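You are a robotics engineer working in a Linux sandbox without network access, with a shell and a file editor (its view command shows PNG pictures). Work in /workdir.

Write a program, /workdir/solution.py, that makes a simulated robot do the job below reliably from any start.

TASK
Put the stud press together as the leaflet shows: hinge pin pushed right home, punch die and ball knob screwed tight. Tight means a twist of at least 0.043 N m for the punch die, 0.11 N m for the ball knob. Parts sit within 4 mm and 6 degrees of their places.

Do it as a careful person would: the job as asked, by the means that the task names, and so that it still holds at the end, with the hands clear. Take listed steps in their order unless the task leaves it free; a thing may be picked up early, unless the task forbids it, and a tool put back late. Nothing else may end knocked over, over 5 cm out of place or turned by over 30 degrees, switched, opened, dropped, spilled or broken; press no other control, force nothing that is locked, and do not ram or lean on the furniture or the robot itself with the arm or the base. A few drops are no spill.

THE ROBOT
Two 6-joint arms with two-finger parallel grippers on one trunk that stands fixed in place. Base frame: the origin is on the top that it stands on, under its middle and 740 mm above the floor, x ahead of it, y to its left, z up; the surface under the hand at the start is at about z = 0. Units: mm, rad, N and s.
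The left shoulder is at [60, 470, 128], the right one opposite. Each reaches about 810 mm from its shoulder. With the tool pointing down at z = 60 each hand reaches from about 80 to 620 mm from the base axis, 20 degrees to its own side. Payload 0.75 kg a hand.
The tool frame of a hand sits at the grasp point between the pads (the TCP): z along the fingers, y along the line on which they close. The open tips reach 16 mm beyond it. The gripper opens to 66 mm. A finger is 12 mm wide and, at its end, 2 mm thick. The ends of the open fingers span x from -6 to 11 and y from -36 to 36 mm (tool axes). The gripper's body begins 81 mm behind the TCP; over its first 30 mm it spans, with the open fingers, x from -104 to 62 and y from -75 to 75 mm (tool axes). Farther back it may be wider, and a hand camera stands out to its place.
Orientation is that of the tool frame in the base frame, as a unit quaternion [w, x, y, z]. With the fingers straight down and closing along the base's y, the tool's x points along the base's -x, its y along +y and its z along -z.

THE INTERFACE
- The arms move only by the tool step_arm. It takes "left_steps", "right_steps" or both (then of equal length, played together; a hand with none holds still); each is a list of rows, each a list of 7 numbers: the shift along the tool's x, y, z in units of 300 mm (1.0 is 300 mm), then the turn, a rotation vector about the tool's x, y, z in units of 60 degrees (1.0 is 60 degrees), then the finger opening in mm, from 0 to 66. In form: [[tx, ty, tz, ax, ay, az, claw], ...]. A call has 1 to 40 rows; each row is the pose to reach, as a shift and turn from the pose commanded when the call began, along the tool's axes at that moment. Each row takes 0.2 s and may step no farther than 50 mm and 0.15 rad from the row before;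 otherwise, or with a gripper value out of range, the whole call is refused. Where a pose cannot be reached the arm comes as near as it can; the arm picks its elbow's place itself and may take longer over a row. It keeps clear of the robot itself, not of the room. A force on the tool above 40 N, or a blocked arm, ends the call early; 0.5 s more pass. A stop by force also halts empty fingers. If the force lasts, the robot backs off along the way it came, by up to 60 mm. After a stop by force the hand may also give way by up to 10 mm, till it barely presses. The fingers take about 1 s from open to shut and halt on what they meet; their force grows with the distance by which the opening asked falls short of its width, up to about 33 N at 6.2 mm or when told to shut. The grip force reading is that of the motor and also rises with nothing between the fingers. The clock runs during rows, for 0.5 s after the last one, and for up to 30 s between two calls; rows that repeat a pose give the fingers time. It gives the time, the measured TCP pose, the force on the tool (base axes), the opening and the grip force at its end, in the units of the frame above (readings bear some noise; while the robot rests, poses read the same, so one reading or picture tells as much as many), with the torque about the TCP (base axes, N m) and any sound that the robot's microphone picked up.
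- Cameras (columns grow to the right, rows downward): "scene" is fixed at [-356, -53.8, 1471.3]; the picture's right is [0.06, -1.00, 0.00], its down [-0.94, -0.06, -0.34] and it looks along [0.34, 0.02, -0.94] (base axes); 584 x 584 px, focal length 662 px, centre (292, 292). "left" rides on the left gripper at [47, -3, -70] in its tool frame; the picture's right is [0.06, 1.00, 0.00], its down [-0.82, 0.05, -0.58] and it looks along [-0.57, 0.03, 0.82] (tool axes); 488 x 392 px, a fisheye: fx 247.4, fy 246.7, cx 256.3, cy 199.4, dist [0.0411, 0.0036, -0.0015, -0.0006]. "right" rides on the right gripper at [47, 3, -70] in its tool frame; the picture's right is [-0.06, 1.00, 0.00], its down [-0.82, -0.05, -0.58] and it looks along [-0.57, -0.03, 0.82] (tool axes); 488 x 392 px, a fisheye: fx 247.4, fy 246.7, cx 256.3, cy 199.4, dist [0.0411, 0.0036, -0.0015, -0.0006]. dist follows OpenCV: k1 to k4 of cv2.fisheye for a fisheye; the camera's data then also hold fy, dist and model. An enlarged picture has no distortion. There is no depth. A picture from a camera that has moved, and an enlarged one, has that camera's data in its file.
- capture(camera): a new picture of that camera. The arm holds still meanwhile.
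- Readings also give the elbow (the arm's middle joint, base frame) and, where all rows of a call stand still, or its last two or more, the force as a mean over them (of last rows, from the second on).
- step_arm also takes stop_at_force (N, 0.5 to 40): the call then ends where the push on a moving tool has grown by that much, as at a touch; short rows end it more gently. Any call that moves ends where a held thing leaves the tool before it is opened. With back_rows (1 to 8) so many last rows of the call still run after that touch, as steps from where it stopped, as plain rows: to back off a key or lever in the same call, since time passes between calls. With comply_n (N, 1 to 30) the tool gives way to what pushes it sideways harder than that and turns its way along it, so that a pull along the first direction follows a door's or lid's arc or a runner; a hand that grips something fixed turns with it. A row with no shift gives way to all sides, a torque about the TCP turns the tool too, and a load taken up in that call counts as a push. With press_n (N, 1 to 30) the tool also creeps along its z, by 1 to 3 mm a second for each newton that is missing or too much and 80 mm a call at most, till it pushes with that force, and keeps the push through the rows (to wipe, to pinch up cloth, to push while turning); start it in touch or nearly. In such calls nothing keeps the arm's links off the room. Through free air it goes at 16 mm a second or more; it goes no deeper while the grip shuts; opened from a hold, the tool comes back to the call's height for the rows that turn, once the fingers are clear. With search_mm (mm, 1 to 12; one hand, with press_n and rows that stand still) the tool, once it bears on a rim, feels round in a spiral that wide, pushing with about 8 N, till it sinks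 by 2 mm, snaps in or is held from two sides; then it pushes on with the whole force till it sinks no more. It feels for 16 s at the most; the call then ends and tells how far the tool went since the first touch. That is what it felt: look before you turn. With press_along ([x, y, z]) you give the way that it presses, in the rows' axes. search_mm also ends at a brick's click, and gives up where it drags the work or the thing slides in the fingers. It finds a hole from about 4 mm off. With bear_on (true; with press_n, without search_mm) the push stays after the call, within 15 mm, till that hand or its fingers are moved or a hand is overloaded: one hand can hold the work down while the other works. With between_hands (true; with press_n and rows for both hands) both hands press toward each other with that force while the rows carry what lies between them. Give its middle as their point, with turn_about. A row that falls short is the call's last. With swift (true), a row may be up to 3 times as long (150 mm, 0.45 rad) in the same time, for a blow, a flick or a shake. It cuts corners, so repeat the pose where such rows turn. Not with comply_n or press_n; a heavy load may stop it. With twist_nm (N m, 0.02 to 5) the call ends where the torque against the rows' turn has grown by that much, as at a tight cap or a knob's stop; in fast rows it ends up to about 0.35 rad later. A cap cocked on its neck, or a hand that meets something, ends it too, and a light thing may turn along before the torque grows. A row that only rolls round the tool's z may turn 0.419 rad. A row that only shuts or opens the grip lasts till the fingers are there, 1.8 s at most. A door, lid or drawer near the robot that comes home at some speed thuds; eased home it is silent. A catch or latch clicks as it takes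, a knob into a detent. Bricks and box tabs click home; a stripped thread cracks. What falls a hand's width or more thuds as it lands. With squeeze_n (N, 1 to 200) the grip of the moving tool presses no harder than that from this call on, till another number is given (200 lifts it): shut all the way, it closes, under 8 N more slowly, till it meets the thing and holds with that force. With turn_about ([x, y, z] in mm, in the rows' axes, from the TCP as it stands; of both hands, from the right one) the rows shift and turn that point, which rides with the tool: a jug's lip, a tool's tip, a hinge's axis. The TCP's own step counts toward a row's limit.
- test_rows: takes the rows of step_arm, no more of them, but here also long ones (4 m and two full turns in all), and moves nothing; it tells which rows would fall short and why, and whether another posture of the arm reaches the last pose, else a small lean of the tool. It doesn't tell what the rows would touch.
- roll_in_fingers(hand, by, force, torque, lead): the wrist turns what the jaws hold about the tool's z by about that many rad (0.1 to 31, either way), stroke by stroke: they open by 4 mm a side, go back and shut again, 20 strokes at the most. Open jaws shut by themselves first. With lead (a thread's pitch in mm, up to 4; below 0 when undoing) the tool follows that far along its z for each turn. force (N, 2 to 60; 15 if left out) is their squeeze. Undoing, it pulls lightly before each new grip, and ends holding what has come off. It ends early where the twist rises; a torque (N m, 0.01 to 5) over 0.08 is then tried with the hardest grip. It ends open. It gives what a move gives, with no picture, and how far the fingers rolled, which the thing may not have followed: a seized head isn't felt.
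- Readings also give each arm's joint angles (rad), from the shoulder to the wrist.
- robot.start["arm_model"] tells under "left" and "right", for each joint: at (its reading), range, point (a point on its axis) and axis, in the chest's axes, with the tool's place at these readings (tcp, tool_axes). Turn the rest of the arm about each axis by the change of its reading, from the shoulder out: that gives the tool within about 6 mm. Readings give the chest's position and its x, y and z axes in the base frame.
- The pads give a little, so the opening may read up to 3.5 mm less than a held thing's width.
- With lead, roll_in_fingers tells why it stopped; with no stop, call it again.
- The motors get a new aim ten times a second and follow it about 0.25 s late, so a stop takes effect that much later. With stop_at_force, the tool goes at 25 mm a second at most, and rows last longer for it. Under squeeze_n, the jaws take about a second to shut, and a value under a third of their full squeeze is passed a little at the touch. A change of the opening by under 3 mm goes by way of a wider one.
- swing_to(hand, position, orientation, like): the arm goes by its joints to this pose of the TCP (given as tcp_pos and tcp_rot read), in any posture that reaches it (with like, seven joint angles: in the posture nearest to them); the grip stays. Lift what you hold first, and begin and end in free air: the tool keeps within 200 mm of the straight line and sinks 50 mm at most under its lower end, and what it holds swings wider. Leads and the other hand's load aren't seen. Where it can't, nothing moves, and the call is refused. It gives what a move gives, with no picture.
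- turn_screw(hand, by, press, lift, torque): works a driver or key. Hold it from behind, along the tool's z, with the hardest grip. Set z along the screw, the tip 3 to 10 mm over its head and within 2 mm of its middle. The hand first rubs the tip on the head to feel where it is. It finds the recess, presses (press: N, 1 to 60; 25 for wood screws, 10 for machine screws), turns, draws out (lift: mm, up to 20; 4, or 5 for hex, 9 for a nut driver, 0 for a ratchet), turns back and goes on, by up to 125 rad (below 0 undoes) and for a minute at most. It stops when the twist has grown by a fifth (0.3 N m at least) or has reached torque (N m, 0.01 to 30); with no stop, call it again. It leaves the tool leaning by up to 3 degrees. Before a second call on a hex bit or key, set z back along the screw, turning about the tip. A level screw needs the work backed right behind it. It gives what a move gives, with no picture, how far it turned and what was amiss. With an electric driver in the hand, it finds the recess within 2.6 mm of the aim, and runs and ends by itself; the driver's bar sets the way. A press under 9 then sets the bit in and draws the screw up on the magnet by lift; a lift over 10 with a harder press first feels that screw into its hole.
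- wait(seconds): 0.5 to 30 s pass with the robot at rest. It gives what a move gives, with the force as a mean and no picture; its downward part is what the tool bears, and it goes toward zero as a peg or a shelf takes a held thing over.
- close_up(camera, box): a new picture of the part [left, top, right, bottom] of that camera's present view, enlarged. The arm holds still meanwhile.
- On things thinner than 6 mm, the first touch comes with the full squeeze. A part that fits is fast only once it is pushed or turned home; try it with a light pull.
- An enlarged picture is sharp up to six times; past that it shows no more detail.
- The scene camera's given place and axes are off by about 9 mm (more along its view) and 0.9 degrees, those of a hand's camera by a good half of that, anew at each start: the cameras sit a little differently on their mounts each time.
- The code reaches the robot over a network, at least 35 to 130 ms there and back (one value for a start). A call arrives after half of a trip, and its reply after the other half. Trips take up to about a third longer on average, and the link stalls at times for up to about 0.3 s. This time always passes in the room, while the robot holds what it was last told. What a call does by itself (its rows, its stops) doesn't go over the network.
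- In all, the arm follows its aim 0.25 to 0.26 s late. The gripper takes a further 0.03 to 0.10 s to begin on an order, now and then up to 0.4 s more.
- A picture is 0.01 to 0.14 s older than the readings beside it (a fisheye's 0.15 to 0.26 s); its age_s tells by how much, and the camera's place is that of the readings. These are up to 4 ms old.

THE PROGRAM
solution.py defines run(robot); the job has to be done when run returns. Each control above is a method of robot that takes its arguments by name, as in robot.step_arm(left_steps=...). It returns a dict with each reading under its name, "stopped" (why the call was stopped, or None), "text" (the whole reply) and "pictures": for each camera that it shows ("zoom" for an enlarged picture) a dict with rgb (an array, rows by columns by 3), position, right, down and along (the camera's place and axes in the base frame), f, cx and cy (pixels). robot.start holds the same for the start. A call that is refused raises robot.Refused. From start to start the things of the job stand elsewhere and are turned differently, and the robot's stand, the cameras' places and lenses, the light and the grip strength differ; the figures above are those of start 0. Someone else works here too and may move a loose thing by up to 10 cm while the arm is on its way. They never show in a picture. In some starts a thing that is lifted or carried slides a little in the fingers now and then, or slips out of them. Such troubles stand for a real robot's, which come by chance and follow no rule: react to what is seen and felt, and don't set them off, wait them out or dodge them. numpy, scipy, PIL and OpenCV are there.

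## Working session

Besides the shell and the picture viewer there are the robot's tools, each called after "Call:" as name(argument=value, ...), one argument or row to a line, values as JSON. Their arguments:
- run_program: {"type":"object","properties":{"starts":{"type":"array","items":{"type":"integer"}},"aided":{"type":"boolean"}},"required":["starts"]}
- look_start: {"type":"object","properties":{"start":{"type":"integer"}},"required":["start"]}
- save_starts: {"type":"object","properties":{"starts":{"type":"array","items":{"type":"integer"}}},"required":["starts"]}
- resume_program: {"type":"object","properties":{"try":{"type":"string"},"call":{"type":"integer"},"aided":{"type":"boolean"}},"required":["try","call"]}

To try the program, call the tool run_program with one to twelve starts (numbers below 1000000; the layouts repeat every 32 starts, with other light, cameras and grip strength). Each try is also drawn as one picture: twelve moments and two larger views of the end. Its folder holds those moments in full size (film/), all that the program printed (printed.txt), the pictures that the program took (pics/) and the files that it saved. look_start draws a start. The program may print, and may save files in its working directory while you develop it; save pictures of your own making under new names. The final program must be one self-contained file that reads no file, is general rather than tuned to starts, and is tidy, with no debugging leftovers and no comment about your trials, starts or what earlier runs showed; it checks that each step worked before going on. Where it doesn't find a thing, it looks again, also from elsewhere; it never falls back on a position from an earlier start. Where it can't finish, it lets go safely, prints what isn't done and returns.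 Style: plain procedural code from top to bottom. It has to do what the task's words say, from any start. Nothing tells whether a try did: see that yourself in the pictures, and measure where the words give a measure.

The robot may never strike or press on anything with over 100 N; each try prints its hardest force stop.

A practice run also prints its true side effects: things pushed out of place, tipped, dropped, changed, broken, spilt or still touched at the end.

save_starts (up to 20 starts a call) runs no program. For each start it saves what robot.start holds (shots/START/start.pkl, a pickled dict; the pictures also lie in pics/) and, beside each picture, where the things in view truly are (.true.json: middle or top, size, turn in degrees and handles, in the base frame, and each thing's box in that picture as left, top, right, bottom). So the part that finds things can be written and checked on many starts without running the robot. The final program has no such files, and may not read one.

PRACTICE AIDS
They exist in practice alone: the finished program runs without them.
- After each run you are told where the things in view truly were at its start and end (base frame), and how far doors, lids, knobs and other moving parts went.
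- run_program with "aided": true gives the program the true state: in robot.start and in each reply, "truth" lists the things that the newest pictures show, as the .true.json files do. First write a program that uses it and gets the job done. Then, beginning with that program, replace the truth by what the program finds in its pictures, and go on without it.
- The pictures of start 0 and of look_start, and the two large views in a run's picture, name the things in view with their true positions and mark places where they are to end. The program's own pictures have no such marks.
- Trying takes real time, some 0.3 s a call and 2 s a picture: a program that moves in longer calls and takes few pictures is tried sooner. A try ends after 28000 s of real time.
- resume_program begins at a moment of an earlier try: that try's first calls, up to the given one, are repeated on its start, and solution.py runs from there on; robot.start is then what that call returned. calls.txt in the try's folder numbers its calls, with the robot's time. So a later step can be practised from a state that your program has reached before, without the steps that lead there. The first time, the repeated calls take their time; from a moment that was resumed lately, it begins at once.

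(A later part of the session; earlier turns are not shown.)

```bash
cd /workdir && cat src/a_math.py src/b_arm.py src/c_shape.py
```

```text
"""Puts the stud press together: cup die, spring, ram, punch die, lever, hinge pin, ball knob.

Lengths are in mm, angles in rad, poses are 4 x 4 matrices in the base frame.
"""
from contextlib import suppress
from types import SimpleNamespace

import cv2
import numpy as np
from scipy.spatial.transform import Rotation

HANDS = ("left", "right")
EX, EY, EZ = np.eye(3)
DEG = np.pi / 180


# ---------------------------------------------------------------- poses

def unit(v):
    v = np.asarray(v, float)
    return v / np.maximum(np.linalg.norm(v, axis=-1, keepdims=True), 1e-12)


def norm(v):
    return np.linalg.norm(v, axis=-1)


def wrap(angle):
    return (angle + np.pi) % (2 * np.pi) - np.pi


def heading(angle):
    return np.stack([np.cos(angle), np.sin(angle), 0 * np.asarray(angle, float)], -1)


def azimuth(v):
    return np.arctan2(v[..., 1], v[..., 0])


def rotation(vector):
    return cv2.Rodrigues(np.array(vector, float))[0]


def rotvec(R):
    return Rotation.from_matrix(R[..., :3, :3]).as_rotvec()


def pose(R=np.eye(3), p=(0, 0, 0)):
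    T = np.zeros(np.broadcast_shapes(np.shape(R)[:-2], np.shape(p)[:-1]) + (4, 4))
    T[..., :3, :3], T[..., :3, 3], T[..., 3, 3] = R, p, 1
    return T


def shift(x, y, z):
    return pose(p=np.stack(np.broadcast_arrays(x, y, z), -1))


def turn(axis, angle):
    """The turn, or an array of turns, about a unit axis through the origin."""
    K, angle = np.cross(np.eye(3), axis), np.asarray(angle, float)[..., None, None]
    return pose(np.eye(3) + np.sin(angle) * K + (1 - np.cos(angle)) * (K @ K))


SPINS = turn(EZ, np.arange(0, 360, 10) * DEG)


def standing(x, y, z=0.0, yaw=0.0):
    return shift(x, y, z) @ turn(EZ, yaw)


def aimed(z, x, p=(0, 0, 0)):
    """The pose at p with this z axis, and its x axis as near to x as can be."""
    z = unit(z)
    y = unit(np.cross(z, x))
    return pose(np.stack(np.broadcast_arrays(np.cross(y, z), y, z), -1), p)


def inv(T):
    R = np.swapaxes(T[..., :3, :3], -1, -2)
    return pose(R, -(R @ T[..., :3, 3:])[..., 0])


def apply(T, points):
    """The points, given in the axes of T (or of each T), in the outer axes."""
    moved = np.asarray(points, float) @ np.swapaxes(T[..., :3, :3], -1, -2)
    return moved + (T[..., None, :3, 3] if T.ndim > 2 and np.ndim(points) > 1 else T[..., :3, 3])


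def nudge(T, d):
    """T shifted by d[:3] and turned by d[3:] about its own origin, in the outer axes."""
    return pose(rotation(d[3:]) @ T[:3, :3], T[:3, 3] + d[:3])


def offset(A, B):
    """The nudge that takes pose A to pose B."""
    return np.concatenate([B[..., :3, 3] - A[..., :3, 3], rotvec(B @ inv(A))], -1)


def between(A, B, share):
    return nudge(A, offset(A, B) * share)


def angle_between(a, b):
    return np.arccos(np.clip(np.dot(unit(a), unit(b)), -1, 1))


def carry(arm):
    """Maps a nudge at one point to the nudge of a point that lies this far from it."""
    M = np.eye(6)
    M[:3, 3:] = np.cross(np.eye(3), arm).T
    return M


# ---------------------------------------------------------------- the arms and their errors

SHOULDER = {"left": np.array([60.0, 470.0, 128.0]), "right": np.array([60.0, -470.0, 128.0])}
JOINT_SIGN = {"left": np.array([-1, 1, 1, -1, 1, -1.0]), "right": np.ones(6)}
UPPER_ARM, FOREARM, HAND_LENGTH, CRANK = 305.9, 299.9, 199.8, 0.1961
JOINT_LOW = np.array([-2.4, -1.7, 0.55, -2.95, 0.2, -2.95])
JOINT_HIGH = np.array([2.4, 1.15, 2.95, 2.95, 2.12, 2.95])
STIFFNESS = np.array([65.0, 265.0, 227.0, 32.0, 55.0, 10.4])  # N m / rad

# From shoulder to TCP: (turns or slides, axis, joint, fixed value, how far off it may be).
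CHAIN = [(0, 0, None, 0, 1.0), (0, 1, None, 0, 1.0), (0, 2, None, 0, 1.0),
         (1, 0, None, 0, 0.003), (1, 1, None, 0, 0.003), (1, 2, 0, 0, 0.03),
         (1, 0, None, 0, 0.002), (1, 1, 1, CRANK, 0.02), (0, 2, None, UPPER_ARM, 1.0),
         (1, 0, None, 0, 0.002), (1, 1, 2, -CRANK, 0.02), (0, 2, None, FOREARM, 1.0),
         (1, 2, 3, 0, 0.05), (1, 0, None, 0, 0.002), (1, 1, 4, 0, 0.04),
         (1, 0, None, 0, 0.002), (1, 2, 5, 0, 0.05), (0, 2, None, HAND_LENGTH, 0.3)]
JOINT_LINKS = [i for i, link in enumerate(CHAIN) if link[2] is not None]
MOUNT_DOUBT = [5.0] * 3 + [0.008] * 3
ARM_DOUBT = np.array([link[4] for link in CHAIN] + MOUNT_DOUBT)


def chain_pose(hand, q, errors):
    """The TCP at motor angles q, and its nudge for a unit of each error."""
    R, p = np.eye(3), SHOULDER[hand]
    axes, points = [], []
    for (turns, axis, joint, value, _), error in zip(CHAIN, errors):
        value = value + error + (0 if joint is None else q[joint])
        axes.append(R[:, axis])
        points.append(p)
        if turns:
            R = R @ rotation(np.eye(3)[axis] * value)
        else:
            p = p + R[:, axis] * value
    axes = np.array(axes)
    turning = np.array([[link[0]] for link in CHAIN])
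    moves = np.where(turning, np.cross(axes, p - np.array(points)), axes)
    return pose(R, p), np.hstack([moves, axes * turning]).T


def arm_points(hand, q):
    """Elbow, wrist and TCP pose of the ideal arm, for one posture or an array of them."""
    q = np.moveaxis(q, -1, 0)
    T = turn(EZ, q[0])
    elbow = SHOULDER[hand] + (T @ turn(EY, q[1] + CRANK))[..., :3, 2] * UPPER_ARM
    T = T @ turn(EY, q[1] + q[2])
    wrist = elbow + T[..., :3, 2] * FOREARM
    T = T @ turn(EZ, q[3]) @ turn(EY, q[4]) @ turn(EZ, q[5])
    return elbow, wrist, pose(T[..., :3, :3], wrist + T[..., :3, 2] * HAND_LENGTH)


def ideal_pose(hand, q):
    return arm_points(hand, q)[2]


def ideal_joints(hand, T):
    """The ideal arm's angles for T, with the elbow up; a straight arm where T is too far."""
    d = T[..., :3, 3] - HAND_LENGTH * T[..., :3, 2] - SHOULDER[hand]
    far = np.clip(norm(d), 30, UPPER_ARM + FOREARM - 0.01)
    rise = np.arctan2(norm(d[..., :2]), d[..., 2])
    upper = rise - np.arccos((UPPER_ARM ** 2 + far ** 2 - FOREARM ** 2) / (2 * UPPER_ARM * far))
    fore = rise + np.arccos((FOREARM ** 2 + far ** 2 - UPPER_ARM ** 2) / (2 * FOREARM * far))
    M = turn(EY, -fore) @ turn(EZ, -azimuth(d)) @ T
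    return np.stack([azimuth(d), upper - CRANK, fore - upper + CRANK,
                     np.arctan2(M[..., 1, 2], M[..., 0, 2]), np.arccos(np.clip(M[..., 2, 2], -1, 1)),
                     np.arctan2(M[..., 2, 1], -M[..., 2, 0])], -1)


def joint_room(hand, q):
    """How far each posture is from the ends of the joints' ranges and from above the shoulder."""
    wrist = arm_points(hand, q)[1] - SHOULDER[hand]
    out = np.sum(wrist * heading(q[..., 0]), -1)
    return np.minimum(np.minimum(q - JOINT_LOW, JOINT_HIGH - q).min(-1), (out - 110) / 300)


arms = {hand: SimpleNamespace(errors=np.zeros(len(ARM_DOUBT)), play=np.zeros(6), drag=np.full(6, 0.9),
                              opening=66.0, wide=0, held=None, way_out=None, greens=[]) for hand in HANDS}


def tool_pose(hand, q=None):
    """Where the TCP truly is, by what is known of the arm's errors."""
    return chain_pose(hand, arms[hand].q if q is None else q, arms[hand].errors)[0]


def rough_joints(hand, T):
    """Motor angles for T, or an array of poses, to about a millimetre."""
    return ideal_joints(hand, T) - arms[hand].errors[JOINT_LINKS]


def exact_joints(hand, T):
    q = rough_joints(hand, T)
    for _ in range(2):
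        reached, rates = chain_pose(hand, q, arms[hand].errors)
        q = q + np.clip(np.linalg.lstsq(rates[:, JOINT_LINKS], offset(reached, T), rcond=1e-6)[0], -0.1, 0.1)
    return q


def motor_angles(hand, reply):
    """The motor angles that agree best with the rounded readings of joints and TCP."""
    q = np.delete(reply[hand + "_joint angles"], 2) * JOINT_SIGN[hand]
    read = pose(Rotation.from_quat(np.roll(reply[hand + "_tcp_rot"], -1)).as_matrix(), reply[hand + "_tcp_pos"])
    reached, rates = chain_pose(hand, q, np.zeros(len(CHAIN)))
    weight = 1 / np.array([0.1] * 3 + [6e-4] * 3 + [3e-4] * 6)
    A, b = np.vstack([rates[:, JOINT_LINKS], np.eye(6)]), np.append(offset(reached, read), np.zeros(6))
    return q + np.linalg.lstsq(A * weight[:, None], b * weight, rcond=None)[0]


# ---------------------------------------------------------------- shapes

def arc(x, y, radius, start=0.0, end=360.0, step=10.0):
    angles = np.linspace(start, end, max(2, int(round(abs(end - start) / step)) + 1)) * DEG
    points = np.stack([x + radius * np.cos(angles), y + radius * np.sin(angles)], 1)
    return points[:-1] if end - start == 360 else points


def prism(outline, low, high, T=np.eye(4), bevel=0.0):
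    """An outline in the xy plane of T, drawn out along its z; `bevel` rounds its edges."""
    corners = np.vstack(outline).astype(float)
    ahead = np.roll(corners, -1, 0)
    if np.sum(corners[:, 0] * ahead[:, 1] - corners[:, 1] * ahead[:, 0]) < 0:
        corners = corners[::-1]
    along = unit(np.roll(corners, -1, 0) - corners)
    out = np.stack([along[:, 1], -along[:, 0]], 1)
    before = np.roll(out, 1, 0)
    corners = corners - bevel * (out + before) / (1 + np.sum(out * before, 1))[:, None]
    box = np.array([[*corners.min(0) - bevel, low], [*corners.max(0) + bevel, high]])
    return dict(corners=corners, out=out, low=low + bevel, high=high - bevel, T=T, bevel=bevel, box=box)


def rod(radius, low, high, T=np.eye(4), bevel=0.0, step=10):
    return dict(prism([arc(0, 0, radius * (1 + (step * DEG) ** 2 / 24), step=step)], low, high, T, bevel), radius=radius - bevel)


def block(low, high, T=np.eye(4), bevel=0.0):
    outline = [(low[0], low[1]), (high[0], low[1]), (high[0], high[1]), (low[0], high[1])]
    return dict(prism(outline, low[2], high[2], T, bevel), square=True)


def shape(solids, spacing, rings=(), **traits):
    """Solids together with points on their edges: place, direction, both faces' normals, bevel.

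    `rings` are circles on its faces, such as the mouths of holes: a radius and a pose each.
    """
    rows = []
    for solid in solids:
        a, out = solid["corners"], np.pad(solid["out"], ((0, 0), (0, 1)))
        low, high, edges = solid["low"], solid["high"], []
        for i in range(len(a)):
            b = a[(i + 1) % len(a)]
            edges.append(([*a[i], low], [*b, low], out[i], -EZ))
            edges.append(([*a[i], high], [*b, high], out[i], EZ))
            if np.cross(out[i - 1], out[i])[2] > 0:
                edges.append(([*a[i], low], [*a[i], high], out[i - 1], out[i]))
        R = solid["T"][:3, :3]
        for start, end, one, other in edges:
            start, end = apply(solid["T"], [start, end])
            count = max(1, int(round(norm(end - start) / spacing)))
            rows += [[*(start + (end - start) * (k + 0.5) / count), *unit(end - start),
                      *R @ one, *R @ other, solid["bevel"]] for k in range(count)]
    marks = []
    for radius, T in rings:
        spokes = T @ turn(EZ, np.linspace(0, 2 * np.pi, int(7 * radius / spacing) + 8, endpoint=False))
        marks += [[*apply(S, radius * EX), *S[:3, 1], *S[:3, 2], *-S[:3, 0]] for S in spokes]
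    edges = np.array(rows)
    low, high = edges[:, :3].min(0) - edges[0, 12], edges[:, :3].max(0) + edges[0, 12]
    return dict(solids=solids, edges=edges, marks=np.reshape(marks, (-1, 12)), middle=(low + high) / 2,
                radius=norm(high - low) / 2, **traits)


def ray_depth(solids, eye, targets):
    """How far each line from the eye runs before it meets a solid; its target lies at 1."""
    depth = np.full(len(targets), 1e6)
    for solid in solids:
        back = inv(solid["T"])
        o = apply(back, eye)
        d = apply(back, targets) - o
        d[np.abs(d) < 1e-9] = 1e-9
        ends = (solid["box"] - o)[:, None] / d
        i = np.flatnonzero(np.maximum(ends.min(0).max(1), 0) < np.minimum(ends.max(0).min(1), depth))
        if not len(i):
            continue
        ends = np.array([[solid["low"] - o[2]], [solid["high"] - o[2]]]) / d[i, 2]
        first, last, d = np.maximum(ends.min(0), 0), ends.max(0), d[i, :2]
        square = np.sum(d * d, 1)
        if "radius" in solid:
            nearest = -(d @ o[:2]) / square
            half = nearest ** 2 - (o[:2] @ o[:2] - solid["radius"] ** 2) / square
            first = np.maximum(first, nearest - np.sqrt(np.abs(half)))
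            last = np.where(half > 0, np.minimum(last, nearest + np.sqrt(np.abs(half))), -1)
        else:
            a = solid["corners"] - o[:2]
            side, along = d[:, :1] * a[:, 1] - d[:, 1:] * a[:, 0], d @ a.T / square[:, None]
            side2, along2 = np.roll(side, -1, 1), np.roll(along, -1, 1)
            crosses = (side > 0) != (side2 > 0)
            t = along + (along2 - along) * side / np.where(crosses, side - side2, 1)
            t = np.where(crosses & (t > first[:, None]), t, np.inf)
            first = np.where(np.isfinite(t).sum(1) % 2, first, t.min(1))
        depth[i] = np.minimum(depth[i], np.where(first < last, first, 1e6))
    return depth


def ball_outline(radius, flat, eye):
    """The outline of a ball that is cut off so far below its middle."""
    spokes, lean = (aimed(eye, (0.3, 0.5, 0.7)) @ turn(EZ, np.arange(0, 360, 5) * DEG))[:, :3], radius / norm(eye)
    points = radius * (np.sqrt(max(1 - lean ** 2, 0)) * spokes[..., 0] + lean * unit(eye))
    keep = points[:, 2] > 0.5 - flat
    return points[keep], spokes[keep, :, 1], spokes[keep, :, 0]


def edge_outline(model, eye):
    """The edges that make a model's outline; if it asks for `inner`, also its creases and inner outlines."""
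    edges, inner = model["edges"], model.get("inner", False)
    sight = eye - edges[:, :3]
    one, other = np.sum(edges[:, 6:9] * sight, 1) > 0, np.sum(edges[:, 9:12] * sight, 1) > 0
    rim = one != other
    keep = rim | (inner & one & other & (np.sum(edges[:, 6:9] * edges[:, 9:12], 1) < 0.5))
    edges, sight, rim = edges[keep], sight[keep], rim[keep]
    middle = unit(edges[:, 6:9] + edges[:, 9:12])
    out = unit(np.cross(edges[:, 3:6], sight))
    out *= np.where(np.sum(out * middle, 1) < 0, -1, 1)[:, None]
    lift = np.where(rim[:, None], out, middle)
    points = edges[:, :3] + lift * edges[:, 12:]
    if inner:
        free = ray_depth(model["solids"], eye, points + 0.4 * lift) > 1
    else:
        beyond = np.vstack([points + 0.4 * lift, points + 2.0 * lift])
        free = ray_depth(model["solids"], eye, beyond).reshape(2, -1).min(0) > 1e5
    return points[free], edges[free, 3:6], out[free]


def contour(model, eye):
    """Points of the model's outline and rings as seen from the eye, their direction and outward normal."""
    points, along, out = ball_outline(*model["ball"], eye) if "ball" in model else edge_outline(model, eye)
    marks = model["marks"]
    marks = marks[np.sum(unit(eye - marks[:, :3]) * marks[:, 6:9], 1) > 0.25]
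    if len(marks):
        marks = marks[ray_depth(model["solids"], eye, marks[:, :3] + 1.5 * marks[:, 6:9]) > 1]
        inward = unit(np.cross(marks[:, 3:6], eye - marks[:, :3]))
        inward *= np.sign(np.sum(inward * marks[:, 9:], 1))[:, None]
        return np.vstack([points, marks[:, :3]]), np.vstack([along, marks[:, 3:6]]), np.vstack([out, inward])
    return points, along, out


def placed(solids, T):
    return [dict(solid, T=T @ solid["T"]) for solid in solids]


def distance_to(solids, points, far=1e3):
    """Each point's distance from the nearest solid, up to `far`; negative inside."""
    best = np.full(len(points), float(far))
    for solid in solids:
        low, high = solid["box"]
        middle = apply(solid["T"], (low + high) / 2)
        extent = np.abs(solid["T"][:3, :3]) @ (high - low) / 2 + far
        i = np.flatnonzero(np.abs(points[:, 2] - middle[2]) < extent[2])
        i = i[np.all(np.abs(points[i, :2] - middle[:2]) < extent[:2], 1)]
        if not len(i):
            continue
        p = apply(inv(solid["T"]), points[i])
        if "radius" in solid:
            side = norm(p[:, :2]) - solid["radius"]
        elif "square" in solid:
            over = np.abs(p[:, :2] - (low + high)[:2] / 2) - (high - low)[:2] / 2 + solid["bevel"]
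            side = norm(np.maximum(over, 0)) + np.minimum(over.max(1), 0)
        else:
            a = solid["corners"]
            run, d = np.roll(a, -1, 0) - a, p[:, None, :2] - a
            t = np.clip(np.sum(d * run, 2) / np.sum(run * run, 1), 0, 1)
            side = norm(d - t[..., None] * run).min(1)
            crosses = (d[..., 1] < 0) != (d[..., 1] < run[:, 1])
            left = (run[:, 0] * d[..., 1] - run[:, 1] * d[..., 0]) * run[:, 1] > 0
            side = np.where(np.sum(crosses & left, 1) % 2, -side, side)
        cap = np.maximum(solid["low"] - p[:, 2], p[:, 2] - solid["high"])
        gap = np.hypot(np.maximum(side, 0), np.maximum(cap, 0)) + np.minimum(np.maximum(side, cap), 0)
        best[i] = np.minimum(best[i], gap - solid["bevel"])
    return best
```

```bash
cd /workdir && cat src/d_image.py src/e_things.py
```

```text
# ---------------------------------------------------------------- pictures

TABLE_GREEN = np.array([79.0, 100.0, 82.0])


def project(view, X):
    """Array coordinates of points given in the camera's axes."""
    lens = view["lens"]
    if lens.get("model") == "fisheye":
        r = np.hypot(X[..., 0], X[..., 1]) + 1e-9
        t, k = np.arctan2(r, X[..., 2]), lens["dist"]
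        s = t * (1 + t ** 2 * (k[0] + t ** 2 * (k[1] + t ** 2 * (k[2] + t ** 2 * k[3])))) / r
        s = np.where(t < 1.35, s, 1e3)
    else:
        s = 1 / np.maximum(X[..., 2], 1e-3)
    return np.stack([lens["cx"] - 0.5 + lens["f"] * s * X[..., 0],
                     lens["cy"] - 0.5 + lens.get("fy", lens["f"]) * s * X[..., 1]], -1)


def pixel_rays(view, uv):
    """Directions, in the camera's axes, of array coordinates."""
    lens, uv = view["lens"], np.asarray(uv, float)
    x = (uv[..., 0] + 0.5 - lens["cx"]) / lens["f"]
    y = (uv[..., 1] + 0.5 - lens["cy"]) / lens.get("fy", lens["f"])
    if lens.get("model") != "fisheye":
        return unit(np.stack([x, y, np.ones_like(x)], -1))
    bent, k = np.hypot(x, y) + 1e-12, lens["dist"]
    t = bent
    for _ in range(6):
        t = bent / (1 + t ** 2 * (k[0] + t ** 2 * (k[1] + t ** 2 * (k[2] + t ** 2 * k[3]))))
    return np.stack([x / bent * np.sin(t), y / bent * np.sin(t), np.cos(t)], -1)


def in_picture(view, uv, margin=3):
    rows, columns = view["rgb"].shape[:2]
    inside = np.all((uv > margin) & (uv < [columns - 1 - margin, rows - 1 - margin]), -1)
    if view["lens"].get("model") == "fisheye":
        inside &= norm(uv - [view["lens"]["cx"], view["lens"]["cy"]]) < 262 - margin
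    return inside


def sample(image, uv):
    flat = np.clip(uv, -9, 9999).reshape(-1, 2).astype(np.float32)
    padded = np.pad(flat, ((0, -len(flat) % 1024 + 1024), (0, 0))).reshape(-1, 1024, 2)
    values = cv2.remap(image, padded, None, cv2.INTER_LINEAR, borderMode=cv2.BORDER_REPLICATE)
    return values.reshape(-1, *image.shape[2:])[:len(flat)].reshape(uv.shape[:-1] + image.shape[2:])


def ramp(x, low, high):
    return np.clip((x - low) / (high - low), 0, 1)


def balanced(rgb, greens):
    """The picture without its camera's colour cast; `greens` collects how that camera shows the table."""
    rgb = cv2.GaussianBlur(np.asarray(rgb, np.float32), (0, 0), 0.6)
    c = rgb[::3, ::3].reshape(-1, 3)
    c = c[(c[:, 1] > 1.08 * np.maximum(c[:, 0], c[:, 2])) & (c[:, 1] > 35)]
    if len(c) > 1500:
        greens.append(np.median(c, 0))
    return rgb * np.float32(TABLE_GREEN / np.median(greens or [TABLE_GREEN], 0))


def blue(c):
    r, g, b = np.moveaxis(c, -1, 0)
    return ramp((b - r) / (b + r + 20), 0.04, 0.17) * ramp((b - g) / (b + g + 20), -0.025, 0.055)


def white(c):
    return ramp(c.min(-1), 95, 125) * ramp(c.min(-1) / (c.max(-1) + 1), 0.7, 0.8)


def red(c):
    return ramp((c[..., 0] - c[..., 1]) / (c[..., 0] + c[..., 1] + 15), 0.2, 0.4)


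def brass(c):
    r, g, b = np.moveaxis(c, -1, 0)
    return ramp((g - b) / (g + b + 10), 0.27, 0.42) * ramp(r / (g + 1), 0.75, 0.95)


def grey(c):
    r, g, b = np.moveaxis(c, -1, 0)
    return ramp((2 * g - r - b) / (g + 15), 0.24, 0.12) * ramp(np.abs(r - b) / (r + b + 30), 0.22, 0.12)


def dark(c):
    return grey(c) * ramp(c[..., 1], 100, 68)


def shiny(c):
    r, g, b = np.moveaxis(c, -1, 0)
    return ramp(g, 85, 125) * ramp(b / (r + 1), 0.5, 0.7) * ramp(r / (g + 1), 0.8, 0.9)


def find_edges(view, uv, normal, reach, tint):
    """Looks along each normal for an edge: its distance in pixels and how sure it is.

    With a tint, the edge must lead from that colour to another; else any contrast will do.
    """
    steps = np.arange(-reach - 3, reach + 3.1, 0.5)
    along = np.stack([-normal[:, 1], normal[:, 0]], 1)[:, None]
    line = uv[:, None] + steps[:, None] * normal[:, None]
    sides = [sample(view["rgb"], line + k * along) for k in (-1.2, 0, 1.2)]
    colour = sum(sides) / 3
    slope = norm(colour[:, 7:-5] - colour[:, 5:-7])
    askew = norm(sides[0] - sides[2])[:, 6:-6] / 2.4
    level = colour.mean(2)[:, 6:-6] + 30
    score = ramp(slope / level, 0.015, 0.2) * ramp(askew / (slope + 1e-3), 0.9, 0.4)
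    if tint:
        share = tint(colour)
        score = np.sqrt(score) * np.maximum(share[:, 2:-10] - share[:, 10:-2], 0)
    peak = (slope >= np.roll(slope, 1, 1)) & (slope > np.roll(slope, -1, 1))
    peak[:, [0, -1]] = False
    score = score * peak * in_picture(view, line[:, 6:-6])
    steps, rows = steps[6:-6], np.arange(len(uv))
    strength = slope / (slope.max(1, keepdims=True) + 1e-6)
    best = np.argmax(score * (0.5 + strength) * np.exp(-0.7 * (steps / reach) ** 2), 1).clip(1, len(steps) - 2)
    a, b, c = slope[rows, best - 1], slope[rows, best], slope[rows, best + 1]
    return steps[best] + 0.25 * np.clip((a - c) / np.minimum(a - 2 * b + c, -1e-6), -1, 1), score[rows, best]


def edge_terms(view, camera, model, T, reach, screens=()):
    """How the model at T misses the picture's edges: pixels, their rate per nudge of T, sureness."""
    eye = camera[:3, 3]
    points, along, out = contour(model, apply(inv(T), eye))
    points, along, out = apply(T, points), along @ T[:3, :3].T, out @ T[:3, :3].T
    back = inv(camera)
    uv = project(view, apply(back, points))
    keep = in_picture(view, uv) & (ray_depth(screens, eye, points) > 0.99)
    points, along, out, uv = points[keep], along[keep], out[keep], uv[keep]
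    if not len(points):
        return np.zeros(0), np.zeros((0, 6)), np.zeros(0), uv
    run = project(view, apply(back, points + 0.1 * along)) - uv
    step = (project(view, apply(back, points + 0.1 * out)) - uv) / 0.1
    normal = unit(np.stack([-run[:, 1], run[:, 0]], 1))
    gain = np.sum(normal * step, 1)
    normal *= np.sign(gain)[:, None]
    miss, sure = find_edges(view, uv, normal, reach, model.get("tint"))
    rate = np.abs(gain)[:, None] * np.hstack([out, np.cross(points - T[:3, 3], out)])
    return miss, rate, sure, uv + normal * miss[:, None]


def pixels_per_mm(view, camera, point):
    return view["lens"]["f"] / norm(point - camera[:3, 3])


def fit_edges(views, cameras, screens, model, T, doubt, reaches, slack=0.01, guess=None):
    """Moves the model from T onto the edges in the views; `doubt` is the covariance of the guess (T by default).

    Edges are sought within each of the `reaches` (mm) in turn; each camera may be off by its `slack` (mm).
    Returns the pose, the information that the edges gave and the share of the outline found.
    """
    count, guess = len(views), T if guess is None else guess
    belief = np.diag(np.append(np.zeros(6), np.repeat(np.ones(count) / slack, 3) ** 2))
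    belief[:6, :6] = np.linalg.inv(doubt)
    own = np.zeros((count, 3))
    for reach in reaches:
        rows = []
        for k, (view, camera) in enumerate(zip(views, cameras)):
            scale = pixels_per_mm(view, camera, apply(T, model["middle"]))
            pixels = int(np.clip(reach * scale, 2, 24) + 0.5)
            miss, rate, sure, _ = edge_terms(view, camera, model, shift(*own[k]) @ T, pixels, screens[k])
            noise = max(0.5, pixels / 6, 0.12 * scale)
            rate = np.hstack([rate, np.kron(np.eye(count)[k], rate[:, :3])])
            trust = sure * min(1.0, 40 / max(1, sure.sum()))
            rows.append(np.column_stack([miss / noise, sure, trust, rate / noise]))
        rows = np.vstack(rows)
        miss, sure, trust, rate = *rows.T[:3], rows[:, 3:]
        pull, step = belief @ np.append(offset(T, guess), -own), np.zeros(len(belief))
        for width in (2.5, 1.5, 1.0, 1.0):
            weight = trust / (1 + ((miss - rate @ step) / width) ** 2) ** 1.5
            known = (rate * weight[:, None]).T @ rate + belief
            step = np.linalg.solve(known, rate.T @ (weight * miss) + pull)
        T, own = nudge(T, step[:6]), own + step[6:].reshape(-1, 3)
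    gained = known[:6, :6] - belief[:6, :6] - known[:6, 6:] @ np.linalg.solve(known[6:, 6:], known[6:, :6])
    found = (sure > 0.15) & (np.abs(miss - rate @ step) < 2.4)
    return T, gained, found.sum() / max(len(miss), 12)


def edge_layers(rgb, spread, heed=1.0):
    """For twelve directions of the normal, how clear an edge lies within `spread` pixels."""
    level = np.log(rgb + 25)
    gx, gy = cv2.Sobel(level, -1, 1, 0, scale=0.125), cv2.Sobel(level, -1, 0, 1, scale=0.125)
    c, s = (gx * gx - gy * gy) @ np.ones(3, np.float32), (gx * gy) @ np.full(3, 2, np.float32)
    power = np.hypot(c, s) + 1e-6
    strength = heed * np.sqrt(ramp(np.sqrt(power), 0.02, 0.16)) / power ** 3
    disc = cv2.getStructuringElement(cv2.MORPH_ELLIPSE, (2 * spread + 1,) * 2)
    layers = []
    for x, y, _ in heading(np.arange(12) * np.pi / 6).tolist():
        agreeing = np.maximum(c * x + s * y, 0)
        layer = cv2.dilate(strength * agreeing * agreeing * agreeing, disc)
        layers.append(cv2.blur(layer, (spread // 2 * 2 + 1,) * 2))
    return np.array(layers) - 0.7 * np.mean(layers, 0)


def layer_of(normal):
    return np.round(azimuth(normal) * 12 / np.pi).astype(int) % 12


# ---------------------------------------------------------------- the things and the room

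# The frame's axes: x to its front, y to its left, z up the ram's axis from the table.
SIDEWAYS = aimed(-EY, EX)
ANVIL_TOP, HEAD_BOTTOM, HEAD_TOP = 35.1, 99.9, 149.7
HINGE = np.array([-53.6, 0.0, 198.3])
FRAME_MIDDLE = shift(-35, 0, 0)
CHEEK = [(-38, 148), arc(HINGE[0], HINGE[2], 12.9, 3, 177, 15), (-69.4, 148)]
FRAME = [prism([arc(37, 34, 18, 0, 90, 15), arc(-107, 34, 18, 90, 180, 15), arc(-107, -34, 18, 180, 270, 15),
                arc(37, -34, 18, 270, 360, 15)], 1.8, 15.4, bevel=2),
         prism([(-119.2, 12), (-48.9, 12), (-72, 35.8), (-74, 43.8), arc(-58, 92.1, 16, 180, 100, 20), (-16.3, 114),
                (-16.3, 149.4), arc(-81, 119.4, 30, 90, 175, 17)], -15.1, 15.1, SIDEWAYS, 1),
         rod(18.8, HEAD_BOTTOM, HEAD_TOP, bevel=0.6),
         prism(CHEEK, 5.4, 15.3, SIDEWAYS, 0.5), prism(CHEEK, -15.3, -5.4, SIDEWAYS, 0.5)]
FRAME_OUTLINE = shape(FRAME, 4, tint=blue)
FRAME_HOLES = [(5.4, shift(0, 0, ANVIL_TOP)), (8.4, shift(0, 0, HEAD_TOP)), (8.4, aimed(-EZ, EX, HEAD_BOTTOM * EZ))]
FRAME_HOLES += [(4.1, aimed(side * EY, EX, HINGE + side * 15.3 * EY)) for side in (-1, 1)]

# A round part's z is its axis, with the end that is low or goes in first at 0; the knob's 0 is its middle.
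# Its `colours` each reach up to a height on that axis.
# The lever's origin is its eye; its x points to the bend and its y to the side to which it bends.
STUD = aimed(heading(30 * DEG), EZ, (186.3, 62.7, 0))
LEVER = [arc(0, 0, 10.1, 90, 270, 15), (80.8, -10), (189.8, 56.6), (182.8, 68.8), (75.1, 10)]


def tray(x, y):
    """The floor and the rim of a tray with these half sizes."""
    rims = [((-x, -y), (4.5 - x, y)), ((x - 4.5, -y), (x, y)), ((-x, -y), (x, 4.5 - y)), ((-x, y - 4.5), (x, y))]
    return [block((-x, -y, 0), (x, y, 6))] + [block((*a, 0), (*b, 11)) for a, b in rims]


MODELS = {
    "frame": shape(FRAME + [rod(17.8, 15, ANVIL_TOP)], 2.5, FRAME_HOLES, inner=True),
    "cup": shape([rod(5, 0, 18, bevel=1.2), rod(11, 15, 28.8, bevel=0.8)], 1.5, inner=True, colours=[(brass, 99)]),
    "spring": shape([rod(11.1, 0, 30, bevel=1.2)], 1.5, [(8.8, shift(0, 0, 28.8)), (8.8, aimed(-EZ, EX, 1.2 * EZ))],
                    colours=[(grey, 99)]),
    "ram": shape([rod(8, 0, 88.5, bevel=0.8), rod(13.6, 87.7, 95.8, bevel=0.6)], 2, inner=True, colours=[(grey, 99)]),
    "punch": shape([rod(2.95, 1.2, 10, bevel=0.3), rod(2.1, 0.5, 2), rod(7.55, 9, 28.2, bevel=0.2), rod(5.8, 20, 30.2)], 1.2,
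                   inner=True, colours=[(brass, 99)]),
    "pin": shape([rod(3.9, 0, 41, bevel=2), rod(7.85, 38.6, 56.2, bevel=0.6)], 1.5, inner=True,
                 colours=[(shiny, 38), (dark, 99)]),
    "knob": shape([rod(16.6, -16.6, 16.6, bevel=16.59), rod(13, -10, 10), rod(8, -14, 14)], 1.5,
                  [(4.4, aimed(-EZ, EX, -14.4 * EZ))], ball=(16.6, 14.4), colours=[(red, 99)]),
    "lever": shape([prism(LEVER, -5, 5), rod(3.85, -1, 12, STUD, 1, 30)], 1.5,
                   [(4.2, shift(0, 0, 5)), (4.2, aimed(-EZ, EX, -5 * EZ))], inner=True, colours=[(grey, 99)]),
    "die tray": shape(tray(112.5, 80) + [block((-40, -60, 6), (80, 60, 46)), block((-95, -20, 6), (-65, 20, 14)),
                                        rod(7.5, 46, 58, shift(-15, -35, 0), 0.8)], 5,
                      [(8.4, shift(55, 35, 46)), (4.4, shift(55, -35, 46)), (7.9, shift(-80, 0, 14))], inner=True),
    "lever tray": shape(tray(140, 95) + [block((x - 5, -62, 6), (x + 5, 62, 18)) for x in (-50, 80)]
                        + [rod(3, 6, 18, shift(-92, 55, 0))], 6, inner=True),
    "leaflet": shape([prism([(0, 0), (193, 0), (147, 267), (140, 267)], -210, 210, SIDEWAYS)], 5,
                     tint=white),
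}

TABLE = [block((-900, -1200, -300), (1200, 1200, 0))]
ROOM = [block((-900, 600, 0), (1200, 1200, 1500)), block((660, -1200, 0), (1200, 1200, 1500)),
        rod(48, 0, 130), rod(38, 0, 1500), block((-120, -34, 0), (0, 34, 1500))]
ROOM += [rod(radius, 0, height, standing(*SHOULDER[hand][:2])) for hand in HANDS
         for radius, height in ((112, 25), (70, 170))]

# Until they are found, these things count as filling all the room that they may take.
UNSEEN = {"frame": [block((40, -150, 0), (350, 170, 215))], "die tray": [block((-100, 0, 0), (350, 420, 105))],
          "lever tray": [block((-100, -400, 0), (350, 0, 45))],
          "leaflet": [prism([(285, 0), (600, 0), (600, 270), (430, 270)], -360, 360, SIDEWAYS)]}

# Where each part belongs, in the frame's axes and in the leaflet's order. The lever rests on the ram.
LEVER_PLACE = shift(*HINGE) @ SIDEWAYS @ turn(EZ, -1.1 * DEG)
PLACES = {"cup": shift(0, 0, ANVIL_TOP - 15), "spring": shift(0, 0, HEAD_TOP), "ram": shift(0, 0, 92),
          "punch": aimed(-EZ, EX, 100.5 * EZ), "lever": LEVER_PLACE, "pin": aimed(EY, EX, HINGE - 23.3 * EY),
          "knob": LEVER_PLACE @ STUD @ shift(0, 0, 15)}

# The lever has play in its hinge, and may stand aside by so much.
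SWAYS = turn(EY, np.array([0, -1.5, 1.5, -3, 3]) * DEG)

# The poses of the things that are known, the last poses of those that have gone, and the parts on the frame.
world, mislaid, mounted = {}, {}, []


def note_frame(T):
    """Notes the frame's pose, and with it those of the parts on it."""
    world.update({name: T @ PLACES[name] for name in mounted}, frame=T)


def place_of(name):
    """Where a part belongs. The knob's place swings with the lever."""
    if name == "knob" and "lever" in mounted:
        return world["lever"] @ inv(LEVER_PLACE) @ PLACES[name]
    return world["frame"] @ PLACES[name]


def forget(name):
    """Notes that a thing is no longer where it was."""
    if name in world:
        mislaid[name] = world.pop(name)
    if name in mounted:
        mounted.remove(name)


def obstacles(skip=(), unseen=True):
    """The solids of the room and of the things on the table."""
    solids = ROOM + TABLE * ("table" not in skip)
    solids += [solid for name in UNSEEN if unseen and name not in world for solid in UNSEEN[name]]
    return solids + [solid for name, T in world.items() if name not in skip for solid in placed(MODELS[name]["solids"], T)]


# How far the middle of the fingers lies beside the TCP.
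PAD_X = 2.5

# The hand's body as tapered rods in the tool's axes: two ends and two radii each.
BODY = [((-8, -62, -80), (-8, 62, -80), 15, 15), ((8, -62, -80), (8, 62, -80), 15, 15),
        ((0, -42, -108), (0, 42, -108), 27, 27), ((0, 0, -125), (0, 0, -200), 36, 42),
        ((25, 0, -89), (51, 0, -87), 7, 14), ((-42, 0, -128), (-84, 0, -122), 18, 31)]


def hand_balls(opening):
    """Balls that fill the hand, in the tool's axes: middle and radius."""
    fingers = [((PAD_X + 3.8 * x, side * (opening / 2 + 1.2), 14), (PAD_X + 17 * x, side * (opening / 2 + 17), -55), 2, 10)
               for side in (-1, 1) for x in (-1, 0, 1)]
    balls = []
    for a, b, ra, rb in BODY + fingers:
        count = int(norm(np.subtract(a, b)) / (0.6 * (ra + rb))) + 2
        balls.append(np.linspace((*a, ra), (*b, rb), count))
    return np.vstack(balls)


def finger_solids(gap):
    """The two fingers, a little enlarged, in the tool's axes."""
    return [block((-6.5 - 0.28 * up, gap / 2 - 0.5, 17 - up), (6.5 + 0.28 * up, gap / 2 + 3 + 0.4 * up, 25 - up), T)
            for up in (8, 16, 24, 32, 40, 48, 56, 64, 72, 80) for T in standing(PAD_X, 0, 0, np.array([0, np.pi]))]


def limb_solid(a, b, radius):
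    T = aimed(np.subtract(b, a), (0.3, 0.5, 0.7), a)
    return rod(radius, -0.85 * radius, norm(np.subtract(b, a)) + 0.85 * radius, T, 0.3 * radius)


def arm_solids(hand, skip=(), q=None):
    """The arm with what it holds, where it stands or in the posture q."""
    arm = arms[hand]
    elbow, wrist, _ = arm_points(hand, (arm.q if q is None else q) + arm.errors[JOINT_LINKS])
    solids = [limb_solid(a, b, (ra + 2 * rb) / 3) for a, b, ra, rb in BODY] + finger_solids(arm.gap)
    if arm.held and arm.held not in skip:
        solids += placed(MODELS[arm.held]["solids"], arm.grip)
    return placed(solids, tool_pose(hand, q)) + [limb_solid(SHOULDER[hand], elbow, 42), limb_solid(elbow, wrist, 42)]


def other(hand):
    return HANDS[1 - HANDS.index(hand)]


def surroundings(hand, skip=()):
    return obstacles(skip) + ([] if other(hand) in skip else arm_solids(other(hand), skip))


def clearance(hand, q, solids, opening=None, load=None):
    """How far the arm keeps from the solids in each posture, up to 30 mm.

    `load` is the name of a held thing and its pose in the tool's axes.
    """
    elbow, wrist, T = arm_points(hand, np.atleast_2d(q) + arms[hand].errors[JOINT_LINKS])
    balls = hand_balls(arms[hand].opening if opening is None else opening)
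    if load:
        rim = MODELS[load[0]]["edges"][:, :3]
        balls = np.vstack([balls, np.pad(apply(load[1], rim[::len(rim) // 60 + 1]), ((0, 0), (0, 1)))])
    share = np.linspace(0, 1, 8)[:, None]
    links = [elbow[:, None] + (wrist - elbow)[:, None] * share,
             elbow[:, None] + (SHOULDER[hand] - elbow)[:, None] * share[1:4]]
    points = np.concatenate([apply(T, balls[:, :3])] + links, 1)
    radii = np.append(balls[:, 3], [42.0] * 11)
    gaps = np.zeros(points.shape[:2])
    for group, far in ((radii <= 10, 40), (radii > 10, 72)):
        gaps[:, group] = distance_to(solids, points[:, group].reshape(-1, 3), far).reshape(len(T), -1)
    return np.minimum((gaps - radii).min(1), 30)
```

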